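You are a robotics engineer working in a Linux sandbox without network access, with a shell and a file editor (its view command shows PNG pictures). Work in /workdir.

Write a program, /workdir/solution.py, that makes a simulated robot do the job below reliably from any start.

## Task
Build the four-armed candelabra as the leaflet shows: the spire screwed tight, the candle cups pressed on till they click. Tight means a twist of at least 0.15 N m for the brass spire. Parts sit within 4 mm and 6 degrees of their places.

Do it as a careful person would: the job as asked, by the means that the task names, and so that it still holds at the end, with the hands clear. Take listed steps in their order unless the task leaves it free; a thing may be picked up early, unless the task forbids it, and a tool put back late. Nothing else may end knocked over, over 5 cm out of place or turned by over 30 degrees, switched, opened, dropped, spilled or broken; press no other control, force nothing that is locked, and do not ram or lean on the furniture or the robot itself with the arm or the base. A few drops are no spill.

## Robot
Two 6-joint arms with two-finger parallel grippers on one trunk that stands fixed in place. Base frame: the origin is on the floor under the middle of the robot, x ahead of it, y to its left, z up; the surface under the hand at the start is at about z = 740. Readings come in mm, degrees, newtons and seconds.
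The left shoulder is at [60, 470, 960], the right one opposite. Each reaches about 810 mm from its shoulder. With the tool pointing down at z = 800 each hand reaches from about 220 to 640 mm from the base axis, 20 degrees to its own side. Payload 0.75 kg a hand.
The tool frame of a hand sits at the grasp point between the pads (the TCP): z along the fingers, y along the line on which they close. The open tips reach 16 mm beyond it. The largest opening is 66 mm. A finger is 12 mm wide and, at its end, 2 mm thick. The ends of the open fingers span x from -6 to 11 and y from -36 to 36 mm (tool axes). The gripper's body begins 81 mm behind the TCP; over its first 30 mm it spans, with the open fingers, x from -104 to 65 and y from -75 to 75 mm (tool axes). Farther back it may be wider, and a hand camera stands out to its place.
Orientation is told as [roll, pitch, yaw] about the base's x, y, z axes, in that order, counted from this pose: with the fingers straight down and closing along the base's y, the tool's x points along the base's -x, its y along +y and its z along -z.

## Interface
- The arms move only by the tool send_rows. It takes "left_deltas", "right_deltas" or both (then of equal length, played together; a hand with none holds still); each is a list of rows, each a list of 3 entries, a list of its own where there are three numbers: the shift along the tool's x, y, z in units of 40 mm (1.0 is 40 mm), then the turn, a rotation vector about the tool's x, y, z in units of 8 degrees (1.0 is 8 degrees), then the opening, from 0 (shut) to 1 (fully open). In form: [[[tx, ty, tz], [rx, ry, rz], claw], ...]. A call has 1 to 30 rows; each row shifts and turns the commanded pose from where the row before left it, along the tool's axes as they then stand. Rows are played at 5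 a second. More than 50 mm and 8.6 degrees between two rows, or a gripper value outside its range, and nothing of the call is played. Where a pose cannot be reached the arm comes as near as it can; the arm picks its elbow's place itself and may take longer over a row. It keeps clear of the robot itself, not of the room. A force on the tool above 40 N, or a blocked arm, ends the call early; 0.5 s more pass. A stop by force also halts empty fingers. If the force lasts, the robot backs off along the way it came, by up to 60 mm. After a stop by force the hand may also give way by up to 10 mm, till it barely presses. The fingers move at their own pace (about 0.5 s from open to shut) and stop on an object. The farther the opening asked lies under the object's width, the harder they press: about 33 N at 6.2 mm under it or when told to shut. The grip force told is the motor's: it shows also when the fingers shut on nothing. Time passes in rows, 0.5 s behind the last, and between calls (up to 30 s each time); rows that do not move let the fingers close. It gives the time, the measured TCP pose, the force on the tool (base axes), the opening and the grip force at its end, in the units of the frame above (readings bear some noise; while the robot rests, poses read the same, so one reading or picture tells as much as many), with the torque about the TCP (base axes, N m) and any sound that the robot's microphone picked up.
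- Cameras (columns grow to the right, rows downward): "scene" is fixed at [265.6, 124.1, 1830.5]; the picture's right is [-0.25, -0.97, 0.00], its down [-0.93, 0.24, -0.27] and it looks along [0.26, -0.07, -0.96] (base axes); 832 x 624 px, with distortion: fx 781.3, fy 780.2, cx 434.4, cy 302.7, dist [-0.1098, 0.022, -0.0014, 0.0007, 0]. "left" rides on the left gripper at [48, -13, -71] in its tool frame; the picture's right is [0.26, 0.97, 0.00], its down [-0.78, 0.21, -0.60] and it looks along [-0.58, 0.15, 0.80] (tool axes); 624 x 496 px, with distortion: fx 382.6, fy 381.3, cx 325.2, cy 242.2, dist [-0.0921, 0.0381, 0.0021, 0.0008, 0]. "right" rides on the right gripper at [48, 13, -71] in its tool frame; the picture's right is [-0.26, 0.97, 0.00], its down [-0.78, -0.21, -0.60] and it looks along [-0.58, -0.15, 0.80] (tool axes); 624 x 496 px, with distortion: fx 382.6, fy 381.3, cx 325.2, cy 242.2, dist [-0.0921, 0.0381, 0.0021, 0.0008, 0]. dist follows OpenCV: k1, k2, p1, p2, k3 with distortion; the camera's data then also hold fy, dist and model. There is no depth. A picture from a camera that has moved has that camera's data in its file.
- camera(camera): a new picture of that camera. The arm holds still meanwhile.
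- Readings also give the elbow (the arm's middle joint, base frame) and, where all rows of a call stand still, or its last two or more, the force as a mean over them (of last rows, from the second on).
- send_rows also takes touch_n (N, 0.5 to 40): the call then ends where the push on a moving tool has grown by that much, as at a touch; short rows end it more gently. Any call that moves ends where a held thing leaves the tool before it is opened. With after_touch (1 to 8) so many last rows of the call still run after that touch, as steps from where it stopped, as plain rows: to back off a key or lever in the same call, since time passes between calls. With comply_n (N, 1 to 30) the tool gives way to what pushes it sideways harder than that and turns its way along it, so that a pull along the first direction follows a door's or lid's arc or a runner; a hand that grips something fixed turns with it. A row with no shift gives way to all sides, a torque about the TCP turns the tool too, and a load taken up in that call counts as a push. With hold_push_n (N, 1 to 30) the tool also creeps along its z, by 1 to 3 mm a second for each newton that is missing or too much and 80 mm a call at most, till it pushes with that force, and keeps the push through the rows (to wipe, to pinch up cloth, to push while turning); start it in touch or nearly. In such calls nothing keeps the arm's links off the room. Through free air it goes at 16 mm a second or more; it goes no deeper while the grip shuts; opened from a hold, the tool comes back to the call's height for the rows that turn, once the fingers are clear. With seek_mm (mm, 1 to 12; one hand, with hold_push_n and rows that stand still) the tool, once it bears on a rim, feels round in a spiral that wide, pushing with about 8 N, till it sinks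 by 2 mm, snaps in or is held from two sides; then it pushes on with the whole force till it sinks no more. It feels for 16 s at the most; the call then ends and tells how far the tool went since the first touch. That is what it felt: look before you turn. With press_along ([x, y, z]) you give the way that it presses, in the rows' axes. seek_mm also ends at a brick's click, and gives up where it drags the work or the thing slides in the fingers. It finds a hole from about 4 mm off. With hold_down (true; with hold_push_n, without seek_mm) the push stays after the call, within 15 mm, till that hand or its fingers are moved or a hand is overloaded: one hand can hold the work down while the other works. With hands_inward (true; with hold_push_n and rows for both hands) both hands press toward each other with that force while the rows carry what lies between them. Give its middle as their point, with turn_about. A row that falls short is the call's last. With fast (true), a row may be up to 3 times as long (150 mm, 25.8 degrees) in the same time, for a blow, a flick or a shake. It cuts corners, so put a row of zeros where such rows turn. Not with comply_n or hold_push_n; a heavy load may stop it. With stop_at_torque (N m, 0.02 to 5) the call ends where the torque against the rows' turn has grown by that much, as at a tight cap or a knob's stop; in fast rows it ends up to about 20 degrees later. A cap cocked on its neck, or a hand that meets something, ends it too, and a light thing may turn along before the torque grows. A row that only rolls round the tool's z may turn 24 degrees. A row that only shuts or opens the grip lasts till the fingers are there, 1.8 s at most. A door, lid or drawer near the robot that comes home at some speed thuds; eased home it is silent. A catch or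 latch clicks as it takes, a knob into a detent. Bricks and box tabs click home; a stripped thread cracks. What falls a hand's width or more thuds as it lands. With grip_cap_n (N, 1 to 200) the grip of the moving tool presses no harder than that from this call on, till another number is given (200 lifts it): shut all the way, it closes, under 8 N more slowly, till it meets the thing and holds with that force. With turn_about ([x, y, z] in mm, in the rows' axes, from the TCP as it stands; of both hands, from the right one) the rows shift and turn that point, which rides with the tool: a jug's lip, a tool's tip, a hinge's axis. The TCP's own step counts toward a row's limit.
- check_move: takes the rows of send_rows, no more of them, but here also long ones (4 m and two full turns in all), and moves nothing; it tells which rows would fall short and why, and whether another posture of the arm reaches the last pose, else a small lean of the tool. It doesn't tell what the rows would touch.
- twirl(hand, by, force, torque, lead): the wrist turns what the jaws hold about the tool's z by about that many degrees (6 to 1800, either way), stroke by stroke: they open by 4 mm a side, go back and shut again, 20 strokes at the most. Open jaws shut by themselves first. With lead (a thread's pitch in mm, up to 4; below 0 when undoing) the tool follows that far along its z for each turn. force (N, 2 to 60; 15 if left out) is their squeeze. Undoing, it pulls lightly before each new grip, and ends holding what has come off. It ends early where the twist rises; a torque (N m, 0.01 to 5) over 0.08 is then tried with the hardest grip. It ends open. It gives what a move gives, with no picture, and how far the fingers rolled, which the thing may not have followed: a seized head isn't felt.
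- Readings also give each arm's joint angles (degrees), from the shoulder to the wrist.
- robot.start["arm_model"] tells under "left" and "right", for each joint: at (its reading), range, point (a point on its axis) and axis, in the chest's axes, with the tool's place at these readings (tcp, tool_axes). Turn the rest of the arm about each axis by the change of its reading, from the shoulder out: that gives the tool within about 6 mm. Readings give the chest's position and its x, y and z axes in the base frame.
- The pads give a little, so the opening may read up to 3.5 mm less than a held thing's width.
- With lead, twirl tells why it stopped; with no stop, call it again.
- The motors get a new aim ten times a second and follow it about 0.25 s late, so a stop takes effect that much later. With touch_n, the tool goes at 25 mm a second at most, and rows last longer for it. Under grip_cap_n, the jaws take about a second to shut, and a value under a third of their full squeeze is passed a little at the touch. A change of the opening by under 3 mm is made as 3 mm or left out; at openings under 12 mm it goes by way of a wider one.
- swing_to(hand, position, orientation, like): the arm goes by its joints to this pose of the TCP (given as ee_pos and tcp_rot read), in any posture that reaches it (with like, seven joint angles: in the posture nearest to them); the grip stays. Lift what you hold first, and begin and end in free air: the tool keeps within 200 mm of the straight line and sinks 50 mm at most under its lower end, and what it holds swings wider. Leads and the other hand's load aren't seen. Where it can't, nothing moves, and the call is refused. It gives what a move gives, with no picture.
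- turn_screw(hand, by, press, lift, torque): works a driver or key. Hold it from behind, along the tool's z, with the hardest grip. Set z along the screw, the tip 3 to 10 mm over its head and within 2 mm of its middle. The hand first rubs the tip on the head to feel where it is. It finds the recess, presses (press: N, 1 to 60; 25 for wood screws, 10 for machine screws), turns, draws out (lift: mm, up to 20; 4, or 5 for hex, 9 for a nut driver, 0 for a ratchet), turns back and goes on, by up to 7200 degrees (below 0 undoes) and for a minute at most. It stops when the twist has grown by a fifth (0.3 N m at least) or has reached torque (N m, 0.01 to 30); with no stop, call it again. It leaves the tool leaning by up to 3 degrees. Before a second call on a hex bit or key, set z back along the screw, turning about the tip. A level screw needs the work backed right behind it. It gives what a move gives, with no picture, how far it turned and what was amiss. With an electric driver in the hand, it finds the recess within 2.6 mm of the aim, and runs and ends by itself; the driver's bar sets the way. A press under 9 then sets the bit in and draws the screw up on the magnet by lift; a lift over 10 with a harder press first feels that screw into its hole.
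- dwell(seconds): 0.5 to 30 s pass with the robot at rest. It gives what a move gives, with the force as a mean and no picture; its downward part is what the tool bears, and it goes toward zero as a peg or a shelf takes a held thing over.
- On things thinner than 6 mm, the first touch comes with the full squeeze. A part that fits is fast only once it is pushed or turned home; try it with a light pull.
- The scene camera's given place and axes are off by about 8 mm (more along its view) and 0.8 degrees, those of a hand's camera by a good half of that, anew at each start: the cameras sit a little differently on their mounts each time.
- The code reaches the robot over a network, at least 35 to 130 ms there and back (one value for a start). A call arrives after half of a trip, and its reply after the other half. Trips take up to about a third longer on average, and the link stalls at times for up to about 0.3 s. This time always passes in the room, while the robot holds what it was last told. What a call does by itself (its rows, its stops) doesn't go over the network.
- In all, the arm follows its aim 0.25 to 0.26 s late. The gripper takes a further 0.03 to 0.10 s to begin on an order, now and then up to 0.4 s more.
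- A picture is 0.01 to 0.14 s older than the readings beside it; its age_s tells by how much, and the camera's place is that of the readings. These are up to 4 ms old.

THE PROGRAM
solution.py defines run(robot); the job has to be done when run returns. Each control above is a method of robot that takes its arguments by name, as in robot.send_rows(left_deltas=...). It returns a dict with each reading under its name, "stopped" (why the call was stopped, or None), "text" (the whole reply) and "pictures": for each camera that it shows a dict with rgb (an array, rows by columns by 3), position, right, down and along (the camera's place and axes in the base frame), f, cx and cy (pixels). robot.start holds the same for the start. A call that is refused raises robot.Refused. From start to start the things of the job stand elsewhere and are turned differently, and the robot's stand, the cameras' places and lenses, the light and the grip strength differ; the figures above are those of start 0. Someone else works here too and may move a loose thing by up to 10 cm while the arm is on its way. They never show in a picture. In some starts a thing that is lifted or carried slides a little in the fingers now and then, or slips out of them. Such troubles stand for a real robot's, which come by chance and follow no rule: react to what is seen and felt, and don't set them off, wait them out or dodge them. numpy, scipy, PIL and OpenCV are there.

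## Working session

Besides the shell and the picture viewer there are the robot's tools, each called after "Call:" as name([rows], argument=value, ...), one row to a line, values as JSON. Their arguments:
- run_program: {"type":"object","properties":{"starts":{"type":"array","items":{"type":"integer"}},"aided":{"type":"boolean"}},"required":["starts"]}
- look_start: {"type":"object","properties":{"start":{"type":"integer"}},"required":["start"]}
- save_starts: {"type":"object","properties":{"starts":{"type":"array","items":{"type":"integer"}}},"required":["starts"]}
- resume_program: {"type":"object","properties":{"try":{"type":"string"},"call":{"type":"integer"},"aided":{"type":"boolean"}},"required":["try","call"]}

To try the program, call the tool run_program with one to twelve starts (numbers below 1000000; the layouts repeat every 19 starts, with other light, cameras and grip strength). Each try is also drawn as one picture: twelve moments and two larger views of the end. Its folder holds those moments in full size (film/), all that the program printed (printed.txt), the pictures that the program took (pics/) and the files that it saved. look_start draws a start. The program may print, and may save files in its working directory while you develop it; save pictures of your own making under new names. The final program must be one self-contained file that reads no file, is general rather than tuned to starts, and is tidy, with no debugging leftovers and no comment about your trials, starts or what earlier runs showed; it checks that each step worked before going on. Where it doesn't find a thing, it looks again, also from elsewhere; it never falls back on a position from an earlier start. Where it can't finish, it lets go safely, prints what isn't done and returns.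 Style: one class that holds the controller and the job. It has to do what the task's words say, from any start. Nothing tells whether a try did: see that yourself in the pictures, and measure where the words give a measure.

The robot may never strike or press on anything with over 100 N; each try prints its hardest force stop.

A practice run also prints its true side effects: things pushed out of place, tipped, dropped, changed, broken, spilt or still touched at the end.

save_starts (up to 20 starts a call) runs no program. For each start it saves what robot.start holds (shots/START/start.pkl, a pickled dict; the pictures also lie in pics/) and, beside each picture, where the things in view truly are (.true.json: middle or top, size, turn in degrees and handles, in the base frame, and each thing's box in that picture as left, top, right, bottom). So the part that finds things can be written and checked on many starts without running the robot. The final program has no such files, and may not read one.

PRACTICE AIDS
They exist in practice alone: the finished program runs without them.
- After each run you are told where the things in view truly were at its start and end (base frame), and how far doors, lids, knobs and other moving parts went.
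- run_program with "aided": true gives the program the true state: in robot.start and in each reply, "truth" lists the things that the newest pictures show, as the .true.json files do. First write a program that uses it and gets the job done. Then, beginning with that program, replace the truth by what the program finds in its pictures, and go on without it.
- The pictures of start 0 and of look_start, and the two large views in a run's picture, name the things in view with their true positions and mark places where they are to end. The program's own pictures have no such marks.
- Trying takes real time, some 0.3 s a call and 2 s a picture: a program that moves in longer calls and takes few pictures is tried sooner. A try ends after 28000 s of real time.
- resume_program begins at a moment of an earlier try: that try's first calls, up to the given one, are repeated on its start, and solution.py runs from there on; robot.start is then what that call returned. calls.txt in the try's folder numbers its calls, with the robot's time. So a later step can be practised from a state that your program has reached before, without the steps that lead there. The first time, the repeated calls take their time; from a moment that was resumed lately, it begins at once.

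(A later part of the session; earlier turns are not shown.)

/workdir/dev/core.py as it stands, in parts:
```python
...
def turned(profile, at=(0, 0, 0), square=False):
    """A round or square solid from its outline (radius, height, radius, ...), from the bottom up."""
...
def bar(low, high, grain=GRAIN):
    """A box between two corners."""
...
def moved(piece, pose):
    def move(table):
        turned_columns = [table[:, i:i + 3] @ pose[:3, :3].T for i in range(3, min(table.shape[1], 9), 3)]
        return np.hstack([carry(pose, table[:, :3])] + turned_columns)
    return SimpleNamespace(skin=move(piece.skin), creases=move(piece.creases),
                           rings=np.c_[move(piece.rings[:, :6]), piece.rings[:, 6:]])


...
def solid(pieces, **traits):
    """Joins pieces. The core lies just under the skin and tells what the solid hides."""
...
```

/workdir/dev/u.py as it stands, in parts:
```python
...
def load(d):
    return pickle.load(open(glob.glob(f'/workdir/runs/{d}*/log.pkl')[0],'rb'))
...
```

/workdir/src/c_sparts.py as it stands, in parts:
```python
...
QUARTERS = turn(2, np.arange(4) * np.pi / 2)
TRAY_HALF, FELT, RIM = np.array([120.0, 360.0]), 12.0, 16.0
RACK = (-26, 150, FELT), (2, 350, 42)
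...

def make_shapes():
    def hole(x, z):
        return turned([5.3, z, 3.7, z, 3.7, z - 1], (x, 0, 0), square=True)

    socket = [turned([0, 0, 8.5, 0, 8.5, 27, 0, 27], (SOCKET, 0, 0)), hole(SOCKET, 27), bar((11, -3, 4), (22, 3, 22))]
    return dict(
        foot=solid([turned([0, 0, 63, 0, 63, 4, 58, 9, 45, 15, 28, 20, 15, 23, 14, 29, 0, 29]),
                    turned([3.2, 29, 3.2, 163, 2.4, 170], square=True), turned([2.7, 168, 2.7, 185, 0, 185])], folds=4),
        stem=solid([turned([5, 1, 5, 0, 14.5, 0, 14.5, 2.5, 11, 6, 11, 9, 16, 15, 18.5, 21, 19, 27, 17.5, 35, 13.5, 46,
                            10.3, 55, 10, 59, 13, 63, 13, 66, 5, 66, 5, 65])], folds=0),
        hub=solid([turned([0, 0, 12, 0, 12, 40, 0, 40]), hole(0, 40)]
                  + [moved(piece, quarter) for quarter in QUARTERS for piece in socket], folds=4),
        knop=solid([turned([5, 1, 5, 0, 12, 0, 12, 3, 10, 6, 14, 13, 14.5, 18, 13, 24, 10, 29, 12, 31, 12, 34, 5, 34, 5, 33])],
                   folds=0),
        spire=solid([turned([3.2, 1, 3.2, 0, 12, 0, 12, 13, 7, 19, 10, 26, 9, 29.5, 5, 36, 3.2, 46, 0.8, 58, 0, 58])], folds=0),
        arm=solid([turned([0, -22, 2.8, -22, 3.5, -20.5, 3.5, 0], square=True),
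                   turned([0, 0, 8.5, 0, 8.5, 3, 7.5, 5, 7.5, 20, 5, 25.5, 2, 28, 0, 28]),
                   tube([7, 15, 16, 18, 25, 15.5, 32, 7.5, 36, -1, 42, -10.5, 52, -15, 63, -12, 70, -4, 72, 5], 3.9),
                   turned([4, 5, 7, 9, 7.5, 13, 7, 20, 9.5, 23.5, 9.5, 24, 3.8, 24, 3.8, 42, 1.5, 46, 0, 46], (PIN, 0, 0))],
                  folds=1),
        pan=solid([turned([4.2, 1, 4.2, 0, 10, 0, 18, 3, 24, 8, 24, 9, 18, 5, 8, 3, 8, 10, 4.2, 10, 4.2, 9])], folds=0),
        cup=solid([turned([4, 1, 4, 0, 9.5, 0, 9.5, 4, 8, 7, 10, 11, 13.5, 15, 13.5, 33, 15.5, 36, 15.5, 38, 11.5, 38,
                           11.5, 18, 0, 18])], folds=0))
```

```bash
cd /workdir && cat src/d_fit.py src/e_find.py
```

```text
# ---------------------------------------------------------------- the robot's own shape


def block(*slices):
    """A convex block through rectangles (z, x from, x to, y from, y to): its planes and its surface."""
    corners = np.array([[x, y, s[0]] for s in slices for x in s[1:3] for y in s[3:5]], float)
    hull = ConvexHull(corners)
    a, b = (w.ravel() for w in np.meshgrid(*[np.linspace(0, 1, 120)] * 2))
    surface = np.concatenate(np.c_[a, b, 1 - a - b][a + b <= 1] @ corners[hull.simplices])
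    return SimpleNamespace(planes=np.unique(hull.equations.round(6), axis=0).astype(np.float32), corners=corners,
                           cloud=thinned(surface, 14))


FINGER_SLICES = np.array([[15.5, -1.5, 8, 0, 2.2], [-35, -22, 22, 3.5, 25], [-52, -29, 30, 5, 28], [-75, -23, 23, 5, 31]])
FINGERS = block(*FINGER_SLICES), block(*FINGER_SLICES * [1, 1, 1, -1, -1])
GRIPPER = (block([-73, -30, 30, -78, 78], [-105, -30, 30, -78, 78]),
           block([-84, -40, 30, -30, 30], [-228, -32, 32, -32, 32]),
           block([-95, -122, -40, -30, 30], [-143, -122, -40, -30, 30]),
           block([-68, 42, 60, -24, 24], [-82, 28, 67, -26, 26], [-96, 28, 60, -24, 24]))
FOREARM_BLOCK = block([-35, -FOREARM, 20, -36, 36], [45, -FOREARM, 20, -36, 36])
UPPER_BLOCK = block([-45, -UPPER_ARM, 35, -48, 48], [45, -UPPER_ARM, 35, -48, 48])


def hand_blocks(tool, gap):
    return [(f, tool @ shift(0, side * gap / 2, 0)) for f, side in zip(FINGERS, (1, -1))] + [(b, tool) for b in GRIPPER]


def arm_blocks(hand, q, gap):
    """The blocks of one arm, each with its pose."""
    elbow, wrist, tool = links(hand, q)
    upper = elbow @ turn(1, ELBOW_CRANK - np.asarray(q)[..., 2])
    return hand_blocks(tool, gap) + [(FOREARM_BLOCK, wrist), (UPPER_BLOCK, upper)]


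def behind_blocks(eye, points, blocks, margin):
    """Which points these blocks hide from the eye."""
    hidden = np.zeros(len(points), bool)
    for shape, pose in blocks:
        normals = shape.planes[:, :3] @ pose[:3, :3].T
        height = normals @ (eye - pose[:3, 3]) + shape.planes[:, 3] - margin
        slope = (points - eye) @ normals.T + 1e-9
        enter = np.where(slope < 0, -height / slope, 0).max(1)
        hidden |= (enter < np.where(slope > 0, -height / slope, 1).min(1)) & (enter > 0) & (enter < 1)
    return hidden


def behind_points(eye, points, cover, cell):
    """Which points a cloud that is dense on cells of this size hides from the eye."""
    way = points.mean(0) - eye
    frame = facing(way, np.array([0.31, 0.52, 0.79]), eye)[:3, :3].astype(np.float32)
    a, b = (points - eye) @ frame, (cover - eye.astype(np.float32)) @ frame
    cells_a, cells_b = (np.floor(p[:, :2] * (norm(way) / cell / np.maximum(p[:, 2:], 20))).astype(int) for p in (a, b))
    low, size = cells_a.min(0) - 1, np.ptp(cells_a, axis=0) + 3
    nearest = np.full(size[0] * size[1], np.inf, np.float32)
    np.minimum.at(nearest, np.clip(cells_b - low, 0, size - 1) @ [size[1], 1], b[:, 2])
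    return nearest[(cells_a - low) @ [size[1], 1]] < a[:, 2] - 1.5 * cell


def in_sight(view, points, cover=None, margin=1.0):
    """Which points lie in the picture, hidden neither by the robot nor by the covering cloud."""
    pixels, depth = project(view, points)
    seen = (depth > 30) & np.all((pixels > 4) & (pixels < np.array(view.rgb.shape[1::-1]) - 5), 1)
    if seen.any():
        seen[seen] = ~behind_blocks(view.pose[:3, 3], points[seen], view.blocks, margin)
    if seen.any() and cover is not None and len(cover):
        seen[seen] = ~behind_points(view.pose[:3, 3], points[seen], cover, 3.0)
    return seen


# ---------------------------------------------------------------- fitting outlines


def outline(shape, eye, budget):
    """Edge points seen from the eye (in the shape's frame), the way across each, and which are outer."""
    centre, axis, (radius, radial, axial) = shape.rings[:, :3], shape.rings[:, 3:6], shape.rings[:, 6:].T
    height = np.sum((eye - centre) * axis, 1)
    toward = eye - centre - height[:, None] * axis
    cosine = (radial * radius - axial * height) / (radial * norm(toward) + 1e-9)
    sine, valid = np.sqrt(1 - np.clip(cosine, -1, 1) ** 2), np.abs(cosine) < 1
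    points, across = [], []
    for side in (1, -1):
        spoke = cosine[:, None] * unit(toward) + side * sine[:, None] * np.cross(axis, unit(toward))
        points.append((centre + radius[:, None] * spoke)[valid])
        across.append((radial[:, None] * spoke + axial[:, None] * axis)[valid])
    place, first, second = shape.creases[:, :3], shape.creases[:, 3:6], shape.creases[:, 6:]
    front_a, front_b = (np.einsum("ij,ij->i", eye - place, n) > 0 for n in (first, second))
    outer = front_a ^ front_b
    keep = outer | (front_a & (np.einsum("ij,ij->i", first, second) < 0.5))
    way = unit(np.cross(np.cross(first[keep], second[keep]), eye - place[keep]))
    across.append(way * np.sign(np.sum(way * (first + second)[keep], 1, keepdims=True)))
    points, across = np.vstack(points + [place[keep]]), np.vstack(across)
    outer = np.r_[np.ones(2 * valid.sum(), bool), outer[keep]]
    pick = np.flatnonzero(~behind_points(eye, points, shape.core, 1.1))
    pick = pick[::len(pick) // budget + 1]
    return points[pick], across[pick], outer[pick]


def sample(image, pixels):
    return cv2.remap(image, pixels.astype(np.float32), None, cv2.INTER_LINEAR, borderMode=cv2.BORDER_REPLICATE)


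def find_edges(view, shape, pose, span, cover, budget):
    """Searches the picture across the shape's edges, up to span mm to each side."""
    eye = view.pose[:3, 3]
    points, across, outer = outline(shape, carry(invert(pose), eye[None])[0], budget)
    points, across = carry(pose, points), across @ pose[:3, :3].T
    seen = in_sight(view, points, cover)
    if seen.sum() < 6:
        return None
    points, across, outer = points[seen], across[seen], outer[seen]
    pixels, depth = project(view, points)
    step = project(view, points + 0.1 * across)[0] - pixels
    pixel = 0.1 / norm(step)
    count = int(np.clip(span / pixel.mean(), 2, 30)) + 2
    offsets = np.arange(-count, count + 1.0)
    lines = sample(colour_maps(view), pixels[:, None] + offsets[:, None] * unit(step)[:, None])
    change = lines[:, 2:] - lines[:, :-2]
    strength = norm(change[..., :3])
    left, top, right = strength[:, :-2], strength[:, 1:-1], strength[:, 2:]
    place = offsets[2:-2] + np.clip(0.5 * (left - right) / (left + right - 2 * top - 1e-6), -0.5, 0.5)
    merit = (top >= left) * (top > right) * top**2 / (top**2 + 0.15**2)
    brass_inside = np.abs(lines[:, :-4, 3]) - np.abs(lines[:, 4:, 3])
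    merit *= np.where(outer[:, None], np.clip(0.6 + brass_inside, 0.15, 1), 0.6)
    return SimpleNamespace(points=points, across=across, outer=outer, pixel=pixel, place=place * pixel[:, None],
                           merit=merit, view=view)


def fit(shape, pose, views, spans=(3.0, 1.5), spread=(5.0, 0.15), cover=None, mounts=None, budget=220, anchor=None):
    """Refines a pose till the shape's edges lie on the pictures' edges.

    With mounts, the pose is counted from one frame for each view. The spread (mm, radians; two
    numbers or six) tells how far the pose may stray from the anchor. The result's support is the
    share of edge points that found an edge, and its doubt the covariance of the pose."""
    mounts = [np.eye(4)] * len(views) if mounts is None else mounts
    anchor, centre = pose if anchor is None else anchor, shift(*shape.middle)
    prior = 1 / np.repeat(spread, 6 // len(spread)) ** 2
    result = SimpleNamespace(pose=pose, support=0.0, count=0, doubt=np.diag(1 / prior), edges=[])
    for span in spans:
        found = [(find_edges(v, shape, m @ pose, span, cover, budget), invert(m)) for v, m in zip(views, mounts)]
        found = [(e, back) for e, back in found if e]
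        if not found:
            break
        width = max(e.place.shape[1] for e, _ in found)
        place, merit = (np.vstack([np.pad(getattr(e, key), ((0, 0), (0, width - e.place.shape[1]))) for e, _ in found])
                        for key in ("place", "merit"))
        pixel = np.concatenate([e.pixel for e, _ in found])
        across = np.vstack([e.across @ back[:3, :3].T for e, back in found])
        arm = np.vstack([carry(back, e.points) for e, back in found]) - (pose @ centre)[:3, 3]
        lever, rows = np.c_[across, np.cross(arm, across)], np.arange(len(arm))
        strayed, step = step_between(anchor @ centre, pose @ centre), np.zeros(6)
        noise = np.hypot(0.6 * pixel, 0.2)
        for slack in span * np.array([0.6, 0.4, 0.3, 0.2, 0.12, 0.06, 0]):
            miss = place - (lever @ step)[:, None]
            chance = merit / (1 + (miss / np.hypot(noise, slack)[:, None]) ** 2 / 2) ** 2
            best = chance.argmax(1)
            weight = chance[rows, best] / (8 * noise**2)
            stiffness = lever.T @ (lever * weight[:, None]) + np.diag(prior)
            step = np.linalg.solve(stiffness, lever.T @ (weight * place[rows, best]) - prior * strayed)
        pose = nudged(pose @ centre, step) @ invert(centre)
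        result = SimpleNamespace(pose=pose, support=chance.max(1).mean(), count=len(arm), doubt=np.linalg.inv(stiffness),
                                 edges=[e for e, _ in found], chance=chance.max(1), miss=miss[rows, best])
    return result


def colour_ratios(rgb):
    """Logarithmic brightness, warmth (red over green) and yellowness (green over blue)."""
    red, green, blue = np.moveaxis(np.log(cv2.GaussianBlur(rgb.astype(np.float32), (0, 0), 0.7) + 6), 2, 0)
    return (red + green + blue) / 3, red - green, green - blue


def colour_cast(views):
    """A camera's cast, from how the wooden table looks to it."""
    _, warm, yellow = colour_ratios(np.vstack([v.rgb[::3, ::3] for v in views]))
    wood = (np.abs(warm - 0.22) < 0.1) & (np.abs(yellow - 0.2) < 0.1)
    return float(np.median(warm[wood])) - 0.21, float(np.median(yellow[wood])) - 0.2


def colour_maps(view):
    """Per pixel: three colour measures for edges, and how much it looks like brass (1) or copper (-1)."""
    if view.maps is None:
        bright, warm, yellow = colour_ratios(view.rgb)
        warm, yellow = warm - view.cast[0], yellow - view.cast[1]
        border = np.interp(warm, [-0.5, -0.25, -0.08, -0.02, 0.03, 0.12, 0.2, 0.3, 0.45],
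                           [0.4, 0.35, 0.28, 0.12, 0.12, 0.28, 0.37, 0.44, 0.7])
        brass = np.clip(0.5 + (yellow - border) / 0.07, 0, 1) * np.clip((bright - 3.2) * 2, 0, 1)
        brass = np.maximum(brass, 0.5 * (view.rgb.min(2) > 235))
        copper = np.clip((warm - 0.2 - 0.35 * np.maximum(yellow, 0.2)) / 0.06, 0, 1) * np.clip((bright - 3.2) * 2, 0, 1)
        view.maps = np.dstack([0.6 * bright, 2.5 * yellow, 2 * warm, brass - copper]).astype(np.float32)
    return view.maps


# ---------------------------------------------------------------- finding things

CELL = 2.0
TABLE_LOW, TABLE_HIGH = np.array([216.0, -560.0, 738.0]), np.array([800.0, 560.0, 842.0])


def read_map(view, image, points):
    pixels = np.clip(np.rint(project(view, points)[0]).astype(int), 0, np.array(image.shape[::-1]) - 1)
    return image[pixels[:, 1], pixels[:, 0]]


def find_tray(views):
    """The tray's pose, from its green felt and then from its edges."""
    xs, ys = np.arange(250, 800, 4.0), np.arange(-600, 600, 4.0)
    points, green = lattice(xs, ys, [TABLE + FELT]), 0
    for view in views:
        green = green + in_sight(view, points) * (read_map(view, colour_maps(view)[..., 2], points) < -0.5)
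    patches, _ = ndimage.label(np.reshape(green > 1, (len(xs), len(ys))))
    felt = points[patches.ravel() == np.bincount(patches[patches > 0], minlength=2)[1:].argmax() + 1]
    centre, _, angle = cv2.minAreaRect(felt[:, :2].astype(np.float32))
    guess = shift(*centre, TABLE) @ turn(2, rad((angle + 45) % 90 - 45))
    return fit(make_tray(), guess, views, (10, 6, 3, 2), (10.0, 0.01), budget=400)


def find_leaflet(marks):
    """The pose of the leaning leaflet's lower edge, from the marks on its print."""
    marks = marks[(marks[:, 2] > 785) & (marks[:, 2] < 1020) & (np.abs(marks[:, 0] - 290 - 0.57 * marks[:, 2]) < 70)]
    terms, weight = np.c_[np.ones(len(marks)), marks[:, 1]], np.ones(len(marks))
    ahead = marks[:, 0] - 0.57 * (marks[:, 2] - TABLE)
    for _ in range(20):
        line = np.linalg.lstsq(terms * weight[:, None], ahead * weight, rcond=None)[0]
        weight = 1 / np.hypot(1, (terms @ line - ahead) / 2)
    middle = np.mean(np.percentile(marks[weight > 0.5, 1], [0.5, 99.5]))
    return shift(line[0] + line[1] * middle, middle, TABLE) @ turn(2, -np.arctan(line[1]))


def metal_volume(views, low, high):
    """For each cell, the share of the views that see metal there; copper counts below zero."""
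    counts = np.ceil((high - low) / (4 * CELL)).astype(int)
    blocks = lattice(*map(np.arange, counts)) * 4
    centres = low + (blocks + 1.5) * CELL
    seen = np.array([in_sight(v, centres, margin=3.0) for v in views])
    metal = [cv2.morphologyEx(colour_maps(v)[..., 3], cv2.MORPH_CLOSE, np.ones((1, 1))) for v in views]
    votes = sum(s * read_map(v, cv2.dilate(np.abs(m), np.ones((13, 13))), centres) for v, m, s in zip(views, metal, seen))
    likely = (votes > 0.6 * seen.sum(0)) & (seen.sum(0) >= 2)
    cells = (blocks[likely, None] + lattice(*[np.arange(4)] * 3)).reshape(-1, 3)
    seen, share = np.repeat(seen[:, likely], 64, 1), np.zeros((2, len(cells)))
    for view, image, mine in zip(views, metal, seen):
        found = read_map(view, image, low + cells[mine] * CELL)
        share[:, mine] += [np.abs(found), found]
    volume = np.zeros(counts * 4, np.float32)
    volume[tuple(cells.T)] = (share[0] / seen.sum(0)) ** 3 * np.where(share[1] < -0.2 * share[0], -1, 1)
    return volume


def spread_out(points, count):
    """So many of the points, each as far as can be from those before it."""
    chosen, distance = [], norm(points - points.mean(0))
    for _ in range(count):
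        chosen.append(points[distance.argmax()])
        distance = np.minimum(distance, norm(points - chosen[-1])) if len(chosen) > 1 else norm(points - chosen[0])
    return np.array(chosen)


def orientations(folds, step, most_tilt):
    """Turns, about a step apart, that look different on a shape with so many folds (0: round)."""
    tilts = np.arange(0, most_tilt + 1e-6, step)
    ways = np.array([(t, a) for t in tilts for a in np.arange(0, 2 * np.pi - step / 2, step / max(np.sin(t), 1e-3))])
    spins = turn(2, np.arange(0, 2 * np.pi / folds - 1e-6, step) if folds else [0.0])
    return ((turn(2, ways[:, 1]) @ turn(1, ways[:, 0]))[:, None] @ spins).reshape(-1, 4, 4)


def propose(kind, volume, low, count):
    """Distinct poses at which the shape fills the volume best and has free space around it."""
    shape, (anchor, most_tilt) = SHAPES[kind], SEARCH[kind]
    cloud = shape.cloud[shape.cloud[:, 2] < 28] if kind == "foot" else shape.cloud
    outside = cloud[:, :3] + 4.5 * cloud[:, 3:]
    outside = outside[(cKDTree(shape.cloud[:, :3]).query(outside)[0] > 4) & (np.sum((outside - anchor) * cloud[:, 3:], 1) > -30)]
    probes = np.vstack([spread_out(cloud[:, :3] - 2.8 * cloud[:, 3:], 48), spread_out(outside, 64)]) - anchor
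    turns = orientations(shape.folds, rad(7 if kind == "foot" else 15), rad(most_tilt))
    border = int(norm(probes).max() / CELL) + 2
    field = np.pad((np.clip(volume, 0, 1) * 50).astype(np.uint8), border)
    offsets = (np.rint(carry(turns, probes) / CELL).astype(np.int32) @ field.strides).T.astype(np.int32)
    cells = 2 * np.argwhere(ndimage.uniform_filter(volume, 3)[::2, ::2, ::2] > 0.45)
    seeds, field = ((cells + border) @ field.strides).astype(np.int32), field.ravel()
    if not len(seeds):
        return []
    first = sum(field[seeds[:, None] + offsets[k]] for k in range(5))
    tally = np.cumsum(np.bincount(first.ravel(), minlength=256)[::-1])[::-1]
    seed, way = np.nonzero(first >= max(60, np.argmax(tally < 400000) - 1))
    score = np.zeros(len(seed), np.float32)
    for k, offset in enumerate(offsets):
        score += field[seeds[seed] + offset[way]] * np.float32(1 / 2400 if k < 48 else -1 / 3200)
    order, poses, marks = np.argsort(-score)[:6000], [], spread_out(cloud[:, :3], 4)
    found = shift(*(low + cells[seed[order]] * CELL).T) @ turns[way[order]] @ shift(*-np.array(anchor))
    places = carry(found, marks * [1, 1, 1] if shape.folds == 1 else marks * [0, 0, 1])
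    free = score[order] > 0.1
    while free.any() and len(poses) < count:
        best = free.argmax()
        poses.append(found[best])
        free &= norm(places - places[best]).max(1) > (16 if shape.folds == 1 else 8)
    return poses


def filled(shape, pose, views, cover, paint):
    """The share of the shape's visible picture that has its colour."""
    points, found = carry(pose, shape.inner), [np.zeros(1)]
    for view in views:
        found.append(read_map(view, colour_maps(view)[..., 3], points[in_sight(view, points, cover)]))
    return np.mean(np.clip(paint * np.concatenate(found), 0, 1))


def best_views(views, shape, pose, count):
    """The views that show most of the shape, and largest."""
    points = carry(pose, shape.inner)
    worth = np.array([in_sight(v, points).mean() ** 2 * v.lens[0, 0] / norm(v.pose[:3, 3] - points[0]) for v in views])
    return [views[i] for i in np.argsort(-worth)[:count] if worth[i] > 0.1]


SHAPES = make_shapes()
# For each kind: a point deep inside it, and the largest tilt at which it is looked for.
SEARCH = dict(foot=((0, 0, 12), 21), knop=((0, 0, 17), 180), hub=((0, 0, 25), 180), stem=((0, 0, 26), 180), pan=((0, 0, 5), 180),
              cup=((0, 0, 22), 180), spire=((0, 0, 9), 180), arm=((0, 0, 12), 180))
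```

```bash
cd /workdir && cat src/m_ctl.py dev/u.py dev/harness.py dev/mk.sh dev/exp4.py dev/shapefit.py
```

```text
# ---------------------------------------------------------------- the controller and the job

PARK = rad([0, -20, 100, 0, 80, 0])
SURVEY = rad([[21, -6, 103, 10, 92, 12], [-16, -18, 131, 78, 62, 68], [-8, 9, 90, 64, 40, 105],
              [10, 42, 39, 42, 84, 101], [43, 23, 74, 23, 40, 59], [35, 43, 29, -21, 81, -92],
              [44, 32, 49, -44, 104, -92], [76, 18, 84, -64, 77, -117], [65, 0, 114, -74, 86, -46]])
# Per arm: joint offsets, wrist backlash, then the camera's shift and turn on its mount.
ARM_SPREAD = np.r_[rad([2, 1.5, 1.5, 3, 2, 2, 0.15, 0.15]), [5.0] * 3, rad([0.4] * 3)]
SCENE_SPREAD = np.r_[[12.0] * 3, rad([1.0] * 3)]
# A joint rests off its command by sag (per N m of load) and, against its motion, by friction.
SAG = rad([0, 0.17, 0.15, 0.5, 0.7, 0.5])
FRICTION, LOAD_FRICTION = rad([0.26, 0.10, 0.13, 0.08, 0.08, 0.15]), rad([0, 0.096, 0.096, 0, 0, 0])


class Trouble(Exception):
    """A step did not work out."""


class CandelabraBuilder:
    """Controls the two arms and builds the candelabra."""

    def __init__(self, robot):
        self.robot, self.reply = robot, robot.start
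        self.arms = {}
        for hand in HANDS:
            q = read_joints(self.reply, hand)
            mount = invert(read_pose(self.reply, hand)) @ told_camera_pose(robot.start["pictures"][hand])
            self.arms[hand] = SimpleNamespace(
                q=q, command=q - SAG * gravity_torque(hand, q), mount=mount, errors=np.zeros(len(ARM_SPREAD)),
                lag=np.zeros((2, 6)), usual_lag=np.zeros((2, 6)), opening=OPEN, held=None, grip=None)
        self.scene_errors = np.zeros(6)
        self.casts, self.screens = dict.fromkeys(HANDS + ('scene',), (0.0, 0.0)), []
        self.setup()

    # ------------------------------------------------------------ readings

    def call(self, control, **arguments):
        self.reply = getattr(self.robot, control)(**arguments)
        for hand, arm in self.arms.items():
            arm.q = read_joints(self.reply, hand)
        return self.reply

    def joint_error(self, hand, q, errors=None):
        """By how much the links lie off the motors' angles q."""
        errors = self.arms[hand].errors if errors is None else errors
        play = np.tanh(gravity_torque(hand, q) / 0.05) * np.r_[0, 0, 0, errors[6:8], 0]
        return errors[:6] + play

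    def joints(self, hand):
        return self.arms[hand].q + self.joint_error(hand, self.arms[hand].q)

    def tool(self, hand):
        return forward(hand, self.joints(hand))

    def mount(self, hand, errors=None):
        arm = self.arms[hand]
        return nudged(arm.mount, (arm.errors if errors is None else errors)[8:])

    def gap(self, hand):
        return self.reply[hand + "_finger_gap"]

    def snap(self, camera):
        """A new picture with its calibrated camera."""
        picture = self.robot.camera(camera=camera)["pictures"][camera]
        lens = np.array([[picture["f"], 0, picture["cx"]], [0, picture["fy"], picture["cy"]], [0, 0, 1.0]])
        view = SimpleNamespace(camera=camera, rgb=picture["rgb"], lens=lens, dist=np.array(picture["dist"], float),
                               told=told_camera_pose(picture), motors={h: self.arms[h].q for h in HANDS},
                               gaps={h: self.gap(h) for h in HANDS}, maps=None)
        return self.locate(view)

    def locate(self, view):
        view.joints = {h: q + self.joint_error(h, q) for h, q in view.motors.items()}
        view.tools = {h: forward(h, q) for h, q in view.joints.items()}
        view.pose = (nudged(view.told, self.scene_errors) if view.camera == "scene"
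                     else view.tools[view.camera] @ self.mount(view.camera))
        view.cast = self.casts[view.camera]
        view.blocks = self.screens + [b for h in HANDS for b in arm_blocks(h, view.joints[h], view.gaps[h])[:2 if h == view.camera else 8]]
        return view

    # ------------------------------------------------------------ motion

    def rest_error(self, hand, q, rising):
        """Where joints come to rest, from their command, after rising or falling to q."""
        torque, lag = gravity_torque(hand, q), self.arms[hand].lag
        friction = FRICTION + LOAD_FRICTION * np.abs(torque)
        return SAG * torque + np.where(rising, lag[1] - friction, lag[0] + friction)

    def rows_to(self, hand, commands):
        """Rows that take the commanded pose through these joint commands."""
        arm, rows = self.arms[hand], []
        for goal in commands:
            start, whole = arm.command, step_between(forward(hand, arm.command), forward(hand, goal))
            pieces = int(max(norm(whole[:3]) / 46, norm(whole[3:]) / rad(8.2))) + 1
            poses = forward(hand, np.linspace(start, goal, pieces + 1))
            for a, b in zip(poses, poses[1:]):
                step = step_between(np.eye(4), invert(a) @ b)
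                rows.append([(step[:3] / 40).tolist(), (step[3:] / rad(8)).tolist(), arm.opening / OPEN])
            arm.command = goal
        return rows

    def play(self, hand, rows, **options):
        """Plays rows. After a stop the command is taken anew from where the arm stands."""
        arm = self.arms[hand]
        for first in range(0, len(rows), 30):
            stopped = self.call("send_rows", **{hand + "_deltas": rows[first:first + 30]}, **options)["stopped"]
            if stopped:
                arm.command = arm.q - SAG * gravity_torque(hand, arm.q)
                return stopped
        return None

    def follow(self, hand, path, free=True, **options):
        """Takes the links through these joint angles, each joint led by its friction."""
        arm = self.arms[hand]
        path = np.atleast_2d(path)
        path = path - self.joint_error(hand, path)
        at, error, commands = arm.q, arm.q - arm.command, []
        driven, rising = np.zeros(6, bool), np.zeros(6, bool)
        far = np.abs(path - arm.q).max(0) > rad(6)
        arm.lag = np.where(far, arm.usual_lag, arm.lag)
        for q in path:
            moves = np.abs(q - at) > rad([0.015, 0.015, 0.02, 0.05, 0.04, 0.12])
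            rising, driven = np.where(moves, q > at, rising), driven | moves
            error, at = np.where(driven, self.rest_error(hand, q, rising), error), np.where(moves, q, at)
            commands.append(at - error)
        stopped = self.play(hand, self.rows_to(hand, commands), **options)
        if free and not stopped:
            surprise = np.where(driven, np.clip(arm.q - at, -rad(0.8), rad(0.8)), 0)
            side = (rising.astype(int), np.arange(6))
            arm.lag[side] += surprise
            arm.usual_lag[side] += 0.3 * far * (arm.lag[side] - arm.usual_lag[side])
        return stopped

    def solve(self, hand, tool):
        return inverse(hand, tool, np.sign(self.arms[hand].q[4]))

    def glide(self, hand, goal, pace=12.0, free=True, **options):
        """Moves the tool along a straight line, by pace mm a row."""
        start = self.tool(hand)
        step = step_between(start, goal)
        count = int(max(norm(step[:3]) / pace, norm(step[3:]) / rad(5))) + 1
        path = self.solve(hand, np.array([nudged(start, step * i / count) for i in range(1, count + 1)]))
        if not np.isfinite(path).all() or np.abs(np.diff(path, axis=0, prepend=[self.joints(hand)])).max() > 0.6:
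            raise Trouble("a straight move is out of reach")
        return self.follow(hand, path, free, **options)

    def settle(self, hand, goal, within=0.4, tries=6):
        """Corrects the tool till it is that near to the goal; returns how near it came."""
        for attempt in range(tries + 1):
            step = step_between(self.tool(hand), goal)
            miss = max(norm(step[:3]), 40 * norm(step[3:]))
            if miss < within or attempt == tries or self.glide(hand, goal):
                return miss

    def sweep(self, hand, corners):
        """Goes by the joints through these postures, easing in and out."""
        route = np.vstack([self.joints(hand), corners])
        fine = np.concatenate([np.linspace(a, b, 40, endpoint=False) for a, b in zip(route, route[1:])] + [route[-1:]])
        poses = forward(hand, fine)
        steps = np.array([step_between(a, b) for a, b in zip(poses, poses[1:])])
        cost = np.max([norm(steps[:, :3]) / 42, norm(steps[:, 3:]) / rad(7.8),
                       np.abs(np.diff(fine, axis=0)).max(1) / rad(9)], 0)
        along = np.r_[0, np.cumsum(cost + 1e-9)]
        ease = min(0.45, along[-1] / 3)
        marks = np.r_[np.linspace(ease, along[-1] - ease, int(along[-1] - 2 * ease) + 2), along[-1]]
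        return self.follow(hand, np.column_stack([np.interp(marks, along, fine[:, j]) for j in range(6)]))

    # ------------------------------------------------------------ calibration

    def calibrate(self, views):
        """Finds the joints' offsets and the cameras' true places from marks that the views share."""
        size = len(ARM_SPREAD)
        share = {"left": slice(0, size), "right": slice(size, 2 * size), "scene": slice(2 * size, None)}

        def camera_at(view, errors):
            if view.camera == "scene":
                return nudged(view.told, errors)
            hand, q = view.camera, view.motors[view.camera]
            return forward(hand, q + self.joint_error(hand, q, errors)) @ self.mount(hand, errors)

        result = adjust_bundle(views, lambda errors: np.array([camera_at(v, errors[share[v.camera]]) for v in views]),
                               np.r_[ARM_SPREAD, ARM_SPREAD, SCENE_SPREAD])
        for hand in HANDS:
            self.arms[hand].errors = result.errors[share[hand]]
        self.scene_errors = result.errors[share["scene"]]
        self.casts = {camera: colour_cast([v for v in views if v.camera == camera]) for camera in share}
        for view in views:
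            self.locate(view)
        return result
import os; os.environ["OPENBLAS_NUM_THREADS"]="1"
import sys,pickle,time,json,glob; sys.path.insert(0,'/workdir/dev')
from core import *
from sheet import sheet
np.set_printoptions(precision=1, suppress=True, linewidth=200)
def load(d):
    return pickle.load(open(glob.glob(f'/workdir/runs/{d}*/log.pkl')[0],'rb'))
def bgr(v): return np.ascontiguousarray(v.rgb[...,::-1])
def builder(L):
    b=CandelabraBuilder.__new__(CandelabraBuilder); b.arms=L['arms']; b.scene_errors=L['scene']; b.screens=[]; b.casts={c:colour_cast([v for v in L['views'][:19] if v.camera==c]) for c in ('scene',)+HANDS}; return b
def oldviews(run,b):
    out={}
    for f in sorted(glob.glob(f'/workdir/runs/{run}/pics/*.png')):
        j=json.load(open(f[:-4]+'.json')); cam=f[:-4].split('_')[-1]
        if cam=='scene': continue
        told=told_camera_pose(j); T=told@invert(b.arms[cam].mount)
        qs=[inverse(cam,T,s) for s in (1,-1)]
        v=SimpleNamespace(camera=cam,rgb=cv2.imread(f)[...,::-1].copy(),lens=np.array([[j['f'],0,j['cx']],[0,j['fy'],j['cy']],[0,0,1.]]),dist=np.array(j['dist'],float),told=told,motors={cam:qs[0],OTHER[cam]:PARK},gaps={h:66 for h in HANDS},maps=None,qs=qs)
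        out[int(os.path.basename(f)[:3])]=b.locate(v)
    return out
def ortho(v,frame,xr,yr,sc=8,grid=5):
    """picture resampled on the frame's x-z plane"""
    xs=np.arange(xr[0],xr[1],1/sc); zs=np.arange(yr[1],yr[0],-1/sc)
    X,Z=np.meshgrid(xs,zs); p,_=project(v,carry(frame,np.c_[X.ravel(),0*X.ravel(),Z.ravel()]))
    im=cv2.remap(bgr(v),p.reshape(X.shape+(2,)).astype(np.float32),None,cv2.INTER_CUBIC); o=im.copy()
    for x in range(int(np.ceil(xr[0]/grid))*grid,int(xr[1]),grid):
        i=int((x-xr[0])*sc); o[:,i]=(255,0,0) if x%10 else (0,0,255)
        if x%10==0: cv2.putText(im,str(x),(i-8,12),0,.4,(0,0,0),1); cv2.putText(o,str(x),(i-8,12),0,.4,(0,0,0),1)
    for z in range(int(np.ceil(yr[0]/grid))*grid+grid,int(yr[1]),grid):
        i=int((yr[1]-z)*sc); o[i]=(255,0,0) if z%10 else (0,0,255)
        if z%10==0: cv2.putText(im,str(z),(0,i),0,.4,(0,0,0),1); cv2.putText(o,str(z),(0,i),0,.4,(0,0,0),1)
    return cv2.addWeighted(im,.65,o,.35,0)
def ray(v,px):
    return unit(np.c_[undistort(v,px),np.ones(len(px))]@v.pose[:3,:3].T)
def onplane(v,px,z):
    r=ray(v,np.array(px,float)); e=v.pose[:3,3]; return e+r*((np.asarray(z)-e[2])/r[:,2])[:,None]
def loadb(d):
    L=load(d); b=builder(L)
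    for v in L['views']: b.locate(v)
    return L,b
def overlay(v,items,size=300,pad=1.15,cover=None,whole=False):
    """items: (shape,pose); crop round the first"""
    sh,T=items[0]; c,d=project(v,carry(T,sh.middle[None])); r=sh.reach*v.lens[0,0]/d[0]*pad if not isinstance(pad,tuple) else 0
    if isinstance(pad,tuple): c,d=project(v,carry(T,np.array([pad[:3]],float))); r=pad[3]*v.lens[0,0]/d[0]
    s=size/2/r; M=np.array([[s,0,size/2-s*c[0,0]],[0,s,size/2-s*c[0,1]]]); sz=(size,size)
    if whole: s=whole; M=np.array([[s,0,(s-1)/2],[0,s,(s-1)/2]],float); sz=(int(v.rgb.shape[1]*s),int(v.rgb.shape[0]*s))
    im=cv2.warpAffine(bgr(v),M,sz,flags=cv2.INTER_CUBIC)
    for sh,T in items:
        P,A,O=outline(sh,carry(invert(T),v.pose[None,:3,3])[0],int(max(150,size*.9)) if not isinstance(pad,tuple) else 5000); P=carry(T,P); ok=in_sight(v,P,cover)
        for p,o in zip(project(v,P[ok])[0]@M[:,:2].T+M[:,2],O[ok]): cv2.circle(im,(int(p[0]*16),int(p[1]*16)),14,(0,0,255) if o else (255,0,255),-1,cv2.LINE_AA,4)
    return im
def seen_share(v,sh,T): return in_sight(v,carry(T,sh.cloud[::7,:3])).mean()
KIND={'candelabra foot':'foot','baluster stem':'stem','four-way hub':'hub','copper knop':'knop','brass spire':'spire','scroll arm':'arm','drip pan':'pan','candle cup':'cup'}
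def surv(n):
    L=pickle.load(open(f'/workdir/surv/{n}.pkl','rb')); b=builder(L)
    for v in L['views']: b.locate(v)
    T=[]
    for v in L['views']:
        for t in (v.truth or []):
            if not any(norm(np.subtract(t['centre'],o['centre']))<5 for o in T): T.append(t)
    L['truth']=T
    return L,b


import pickle, time, os, traceback
np.set_printoptions(precision=2, suppress=True, linewidth=200)
cv2.setNumThreads(1)
class Tap:
    def __init__(s,r): s.r=r; s.last={}
    def __getattr__(s,k): return getattr(s.r,k)
    def camera(s,**a): s.last=s.r.camera(**a); return s.last
class Dev(CandelabraBuilder):
    def __init__(self, robot):
        self.all_views=[]; self.calls=[]; self.t0=time.time(); self.ncall=0
        self.tap=Tap(robot); super().__init__(self.tap)
    def call(self, control, **a):
        r=super().call(control, **a); self.ncall+=1
        self.calls.append((control,{k:v for k,v in a.items() if 'deltas' not in k},{k:v for k,v in r.items() if k not in('pictures','text','truth')},{h:(x.q,x.command) for h,x in self.arms.items()}))
        if r['stopped']: print('   STOP',control,r['stopped'])
        if 'sound' in r['text'] or 'hear' in r['text']: print('   SOUND',[l for l in r['text'].split('\n') if 'sound' in l or 'hear' in l])
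        return r
    def snap(self, camera):
        v=super().snap(camera); v.truth=self.tap.last.get('truth'); v.n=len(self.all_views); v.ncall=self.ncall; self.all_views.append(v); return v
    def dump(self, name='log.pkl'):
        for v in self.all_views: v.maps=None; v.blocks=None
        pickle.dump(dict(start=self.robot.start,views=self.all_views,calls=self.calls,arms=self.arms,scene=self.scene_errors),open(name,'wb'))
#!/bin/bash
cd /workdir; cat src/[a-y]_*.py > dev/core.py
if [ -n "$1" ]; then (echo 'import os; os.environ["OPENBLAS_NUM_THREADS"]="1"'; cat dev/core.py dev/harness.py "$@") > solution.py; else cat dev/core.py src/z_run.py > solution.py; fi
python3 -m py_compile solution.py
Dev.setup=lambda self: None
def run(robot):
    b=Dev(robot)
    try:
        b.sweep('left',[PARK]); b.sweep('right',[PARK]); b.snap('scene')
        for h in HANDS:
            for q in SURVEY: b.sweep(h,[q]); b.snap(h)
            b.sweep(h,[PARK])
    finally: b.dump()
from u import *
import core
def tune(build,p,inst,spans=(3,2,1.5,1.2),sd=1.5,spread=(5.,.15),budget=400,free=None,verbose=True):
    """inst: list of [views,pose,(cover)]"""
    p=np.array(p,float); p0=p.copy(); free=np.arange(len(p)) if free is None else np.array(free); n=len(free)
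    for span in spans:
        sh=build(p); pert=[build(p+.2*np.eye(len(p))[i]) for i in free]
        H=np.eye(n)/sd**2; g=(p0-p)[free]/sd**2; sup=[]
        for it in inst:
            cover=it[2] if len(it)>2 else None; sp=it[3] if len(it)>3 else spread
            r=fit(sh,it[1],it[0],(span,span),sp,cover=cover,budget=budget); it[1]=r.pose; sup.append(r.support); J=[]
            if not r.edges: continue
            for e in r.edges:
                inv=invert(r.pose); P=carry(inv,e.points); A=e.across@inv[:3,:3].T; eye=carry(inv,e.view.pose[None,:3,3])[0]
                old=core.behind_points; core.behind_points=lambda eye,pts,c,cell: np.zeros(len(pts),bool)
                def off(s):
                    Q,B,_=outline(s,eye,10**7); i=cKDTree(np.c_[Q,B]).query(np.c_[P,A])[1]; return np.sum((Q[i]-P)*A,1)
                o=off(sh); cols=[np.clip((off(s)-o)/.2,-1.5,1.5) for s in pert]; core.behind_points=old
                J.append(np.c_[np.array(cols).T,A,np.cross(P-sh.middle,A)])
            J=np.vstack(J); px=np.concatenate([e.pixel for e in r.edges]); w=r.chance/(8*np.hypot(.6*px,.2)**2)
            w=w*(1+(r.miss/np.hypot(.6*px,.2))**2/2)**2/(1+(r.miss/np.hypot(.6*px,span*.3))**2/2)**2
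            h=J.T@(J*w[:,None]); b=J.T@(w*r.miss); K=np.linalg.inv(h[n:,n:]+np.diag(1/np.repeat(sp,6//len(sp))**2))
            H+=h[:n,:n]-h[:n,n:]@K@h[n:,:n]; g+=b[:n]-h[:n,n:]@K@b[n:]
        p[free]+=1.3*np.linalg.solve(H,g)
        if verbose: print(span,round(np.mean(sup),3),np.round(p,1).tolist(),flush=True)
    print('sd',np.sqrt(np.diag(np.linalg.inv(H))).round(2).tolist())
    return p
```

View /workdir/start0/pics/000_scene.png

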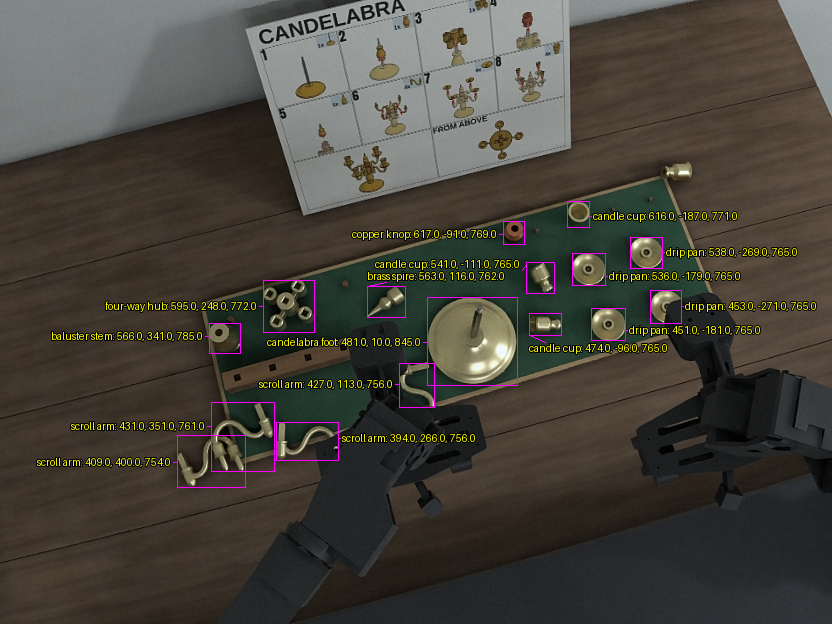

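```bash
cd /workdir && ls view runs pics; cat dev/t2.py dev/t3.py dev/m1.py dev/top.py dev/sheet.py; cat dev/exp3.py; cat start0/pics/000_scene.json | head -40; ls shots/0 shots/0/pics
```

```text
pics:

runs:
002_start1
003_start0
004_start6
005_start6
006_start6
007_start0
007_start1
007_start2
008_start3
009_start6
010_start19
010_start20
010_start21
010_start22
010_start23
010_start24
010_start25
010_start26
010_start27
010_start28

view:
a.png
b.png
m.png
m0.png
m1.png
m2.png
m3.png
m4.png
from shapefit import *
def build(p):
    x,y,w,R,x0,x1,y0,y1,top,F=p
    rims=[bar((x-w,-y,F),(x,y,R),2),bar((-x,y-w,F),(x,y,R),2)]
    base=bar((-x,-y,0),(x,y,F),4); base.creases=base.creases[base.creases[:,2]<1]
    return solid(rims+[moved(r,QUARTERS[2]) for r in rims]+[bar((x0,y0,F),(x1,y1,top),2)])
inst=[]
for n in (19,21,23,26):
    L,b=surv(n); V=L['views']; r=find_tray(V); T=shift(*r.pose[:2,3],740)@turn(2,np.arctan2(r.pose[1,0],r.pose[0,0])); inst.append([V[1::2],T,None,(5,5,5,.003,.003,.02)])
p=tune(build,[120,360,5,14.5,-23,1,151,349,40,12],inst,(4,3,2,2,1.5),free=range(9))
for it in inst: print(it[1][:3,3],np.degrees(Rotation.from_matrix(it[1][:3,:3]).as_rotvec())*10)
L,b=surv(21); V=L['views']; sheet('view/a.png',2,1,[overlay(V[k],[(build(p),inst[1][1])],3000,whole=1.5) for k in (4,2)],gamma=1)
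from u import *
ims=[]
for n in (19,21,23,26):
    L,b=surv(n); V=L['views']
    for h in HANDS:
        vs=[v for v in V if v.camera==h]; v=vs[0]
        im=np.mean([bgr(x).astype(float) for x in vs],0); im=np.ascontiguousarray((255*(im/255)**.6).astype(np.uint8))
        for f,T in hand_blocks(v.tools[h],v.gaps[h])[:2]:
            for p in project(v,carry(T,f.corners[:4]))[0]: cv2.circle(im,(int(p[0]*16),int(p[1]*16)),20,(0,0,255),-1,cv2.LINE_AA,4)
        ims.append(im[110:290,160:500]); e=L['arms'][h].errors; print(n,h,np.degrees(e[:8]),e[8:11],np.degrees(e[11:])*10)
sheet('view/a.png',4,1.4,ims,gamma=1)
for s in range(0,19,3):
    st=pickle.load(open(f'shots/{s}/start.pkl','rb')); print(st['chest position'],st['arm_model']['left'].keys() if s==0 else '',[j['point'] for j in st['arm_model']['left']['joints']][:2] if 'joints' in st['arm_model']['left'] else '')
from u import *
t=time.time(); S=make_shapes(); print(time.time()-t,{k:(len(s.core),len(s.cloud),len(s.creases),len(s.rings)) for k,s in S.items()})
L,b=loadb('009'); V=list(oldviews('004_start6',b).values())[1:]+L['views'][:19]
def T(c,R): return R
G={'stem':facing([-7.4,65.4,9],[1,0,0.],[522.4,398.8,753]),'spire':facing([4.3,58,-7],[1,0,0.],[627,9.8,764]),
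 'hub':shift(606,231,752)@turn(2,rad(-45)),'knop':shift(546,-13,752),'foot':shift(424,62,752)@turn(2,rad(154)),'pan':shift(451,-194,760),'cup':shift(616,-204,752),
 'arm':shift(519,271,782)@turn(2,np.pi),'arm2':facing([-6.3,-26.8,0],[-78,-3,4.],[497.2,194.5,758])}
ims=[];R={}
for k in sys.argv[1].split(','):
    sh=S[k.rstrip('2')]; t=time.time()
    vs=sorted([v for v in V if seen_share(v,sh,G[k])>.6],key=lambda v:norm(v.pose[:3,3]-G[k][:3,3]))[:8]
    r=fit(sh,G[k],vs,(5,3,2,1.5)); R[k]=r.pose; print(k,time.time()-t,r.support,r.count,carry(r.pose,sh.middle[None]),r.pose[:3,2]*57.3,np.sqrt(np.diag(r.doubt))*[10,10,10,573,573,573])
    ims+=[overlay(v,[(sh,r.pose)],380) for v in vs[:5]]
sheet('view/a.png',5,1,ims,gamma=1)
from u import *
def top(V,z,xr=(150,800),yr=(-520,520),sc=1.8):
    xs=np.arange(xr[1],xr[0],-1/sc); ys=np.arange(yr[1],yr[0],-1/sc); Y,X=np.meshgrid(ys,xs); P=np.c_[X.ravel(),Y.ravel(),np.full(X.size,z)]
    st=[]
    for v in V:
        p,d=project(v,P); ok=cv2.resize(in_sight(v,P.reshape(X.shape+(3,))[::4,::4].reshape(-1,3)).reshape(X[::4,::4].shape).astype(np.uint8),X.shape[::-1],interpolation=0)>0
        im=cv2.remap(bgr(v),p.reshape(X.shape+(2,)).astype(np.float32),None,1).astype(np.float32); w=ok*((v.lens[0,0]/d)**4*ray_down(v,P)**4).reshape(X.shape)
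        st.append((im*w[...,None],w))
    im=(sum(a for a,w in st)/(sum(w for a,w in st)[...,None]+1e-9)).astype(np.uint8)
    for x in range(200,800,50): i=int((xr[1]-x)*sc); im[i,::3]=(255,255,0) if i<len(im) else 0; cv2.putText(im,str(x),(0,i),0,.45,(0,255,255),1)
    for y in range(-500,520,50): i=int((yr[1]-y)*sc); im[::3,i]=(255,255,0); cv2.putText(im,str(y),(i,12),0,.45,(0,255,255),1)
    return im
def ray_down(v,P): return np.abs(unit(P-v.pose[:3,3])[:,2])
if __name__=='__main__':
    L,b=surv(int(sys.argv[1])); cv2.imwrite('view/a.png',top(L['views'],float(sys.argv[2])))
import sys,glob,cv2,numpy as np,os
# sheet.py out cols scale files...
def sheet(out,cols,sc,files,gamma=.75):
    g=[]
    for f in files:
        x=cv2.imread(f) if isinstance(f,str) else f
        x=np.ascontiguousarray((255*(x/255.)**gamma).astype(np.uint8))
        x=cv2.resize(x,None,fx=sc,fy=sc,interpolation=cv2.INTER_AREA if sc<1 else cv2.INTER_CUBIC)
        if isinstance(f,str): cv2.putText(x,os.path.basename(f)[:-4],(4,16),0,.5,(0,255,255),1)
        g.append(x)
    H=max(x.shape[0] for x in g);W=max(x.shape[1] for x in g)
    g=[np.pad(x,((0,H-x.shape[0]),(0,W-x.shape[1]),(0,0))) for x in g]
    while len(g)%cols: g.append(np.zeros_like(g[0]))
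    cv2.imwrite(out,np.vstack([np.hstack(g[i:i+cols]) for i in range(0,len(g),cols)]))
if __name__=='__main__': sheet(sys.argv[1],int(sys.argv[2]),float(sys.argv[3]),sys.argv[4:])
Dev.setup=lambda self: None
def look(b,h,eye,target,up=(0,0,-1),off=0):
    cam=facing(np.array(target,float)-eye,np.cross(np.array(target,float)-eye,up),eye)@turn(0,-rad(off))
    return inverse(h,cam@invert(b.mount(h)),1)
def run(robot):
    b=Dev(robot)
    try:
        views=[]
        b.sweep('left',[PARK]); b.sweep('right',[PARK]); views.append(b.snap('scene'))
        for h in HANDS:
            for q in SURVEY: b.sweep(h,[q]); views.append(b.snap(h))
            b.sweep(h,[PARK])
        t=time.time(); r=b.calibrate(views); print('calib',time.time()-t,r.sightings)
        T=shift(420,-150,1020)@turn(1,np.pi); q=inverse('right',T,1)
        ql=look(b,'left',np.array([225,-25,1060.]),[420,-150,1060],off=12); print(np.degrees(q),np.degrees(ql))
        b.sweep('left',[ql])
        for a in range(-165,166,30):
            q[5]=rad(a); b.sweep('right',[q]); b.snap('left')
        b.arms['right'].opening=0
        for a in (120,75,30,-15):
            q[5]=rad(a); b.sweep('right',[q]); b.snap('left')
        for o in (0,10,20,33,50,66):
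            b.arms['right'].opening=o; b.play('right',b.rows_to('right',[b.arms['right'].command]*4)); b.snap('right'); print(o,b.gap('right'),b.reply['right_grip_force'])
        b.snap('scene')
    finally: b.dump()
{"position": [265.6, 124.1, 1830.5], "right": [-0.2537, -0.9673, 0.0], "down": [-0.9325, 0.2446, -0.2658], "along": [0.2571, -0.0674, -0.964], "f": 781.3, "cx": 434.4, "cy": 302.7, "fy": 780.2, "dist": [-0.1098, 0.022, -0.0014, 0.0007, 0], "model": "radial", "age_s": 0.053}shots/0:
pics
start.pkl

shots/0/pics:
000_left.json
000_left.png
000_left.true.json
000_right.json
000_right.png
000_right.true.json
000_scene.json
000_scene.png
000_scene.true.json
```

```bash
cd /workdir && python3 - <<'E'
import re
s=open('src/c_sparts.py').read()
a=s.index('TRAY_HALF'); b=s.index('def make_shapes')
s=s[:a]+'''TRAY_HALF, FELT, RIM = np.array([120.3, 360.3]), 12.0, 7.2
RACK = (-22.7, 152, FELT), (2, 349, 39.7)
PEGS = [(85, -140 - 60 * i, 3, 12) for i in range(4)] + [(95, 90, 3, 12), (90, 150, 4, 12), (75, 235, 4, 14), (80, 320, 4, 14)] \\
    + [(x, y, 6, 15) for x in (-80, 5) for y in (-190, -280)]


def make_tray():
    (x, y), pegs = TRAY_HALF, [turned([r, 0, r, h, 0, h], (x, y, FELT)) for x, y, r, h in PEGS]
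    rims = [bar((x - RIM, -y, 0), (x, y, FELT), 2), bar((-x, y - RIM, 0), (x, y, FELT), 2)]
    return solid(rims + [moved(rim, QUARTERS[2]) for rim in rims] + pegs + [bar(*RACK, 2)])


'''+s[b:]
open('src/c_sparts.py','w').write(s)
E
dev/mk.sh dev/exp4.py; python3 -c "
import json
for t in json.load(open('shots/0/pics/000_scene.true.json')): print(t)
" | cut -c1-250; ls runs/004_start6/pics runs/005_start6/pics runs/003_start0/pics
```

```text
time_s
things
runs/003_start0/pics:
000_left.json
000_left.png
000_right.json
000_right.png
000_scene.json
000_scene.png
021_left.json
021_left.png

runs/004_start6/pics:
000_left.json
000_left.png
000_right.json
000_right.png
000_scene.json
000_scene.png
003_scene.json
003_scene.png
006_left.json
006_left.png
010_left.json
010_left.png
013_left.json
013_left.png
018_left.json
018_left.png
022_left.json
022_left.png
027_left.json
027_left.png
032_left.json
032_left.png
037_left.json
037_left.png
041_left.json
041_left.png
046_left.json
046_left.png
051_left.json
051_left.png
056_left.json
056_left.png
062_right.json
062_right.png
065_right.json
065_right.png
070_right.json
070_right.png
074_scene.json
074_scene.png

runs/005_start6/pics:
000_left.json
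000_left.png
000_right.json
000_right.png
000_scene.json
000_scene.png
```

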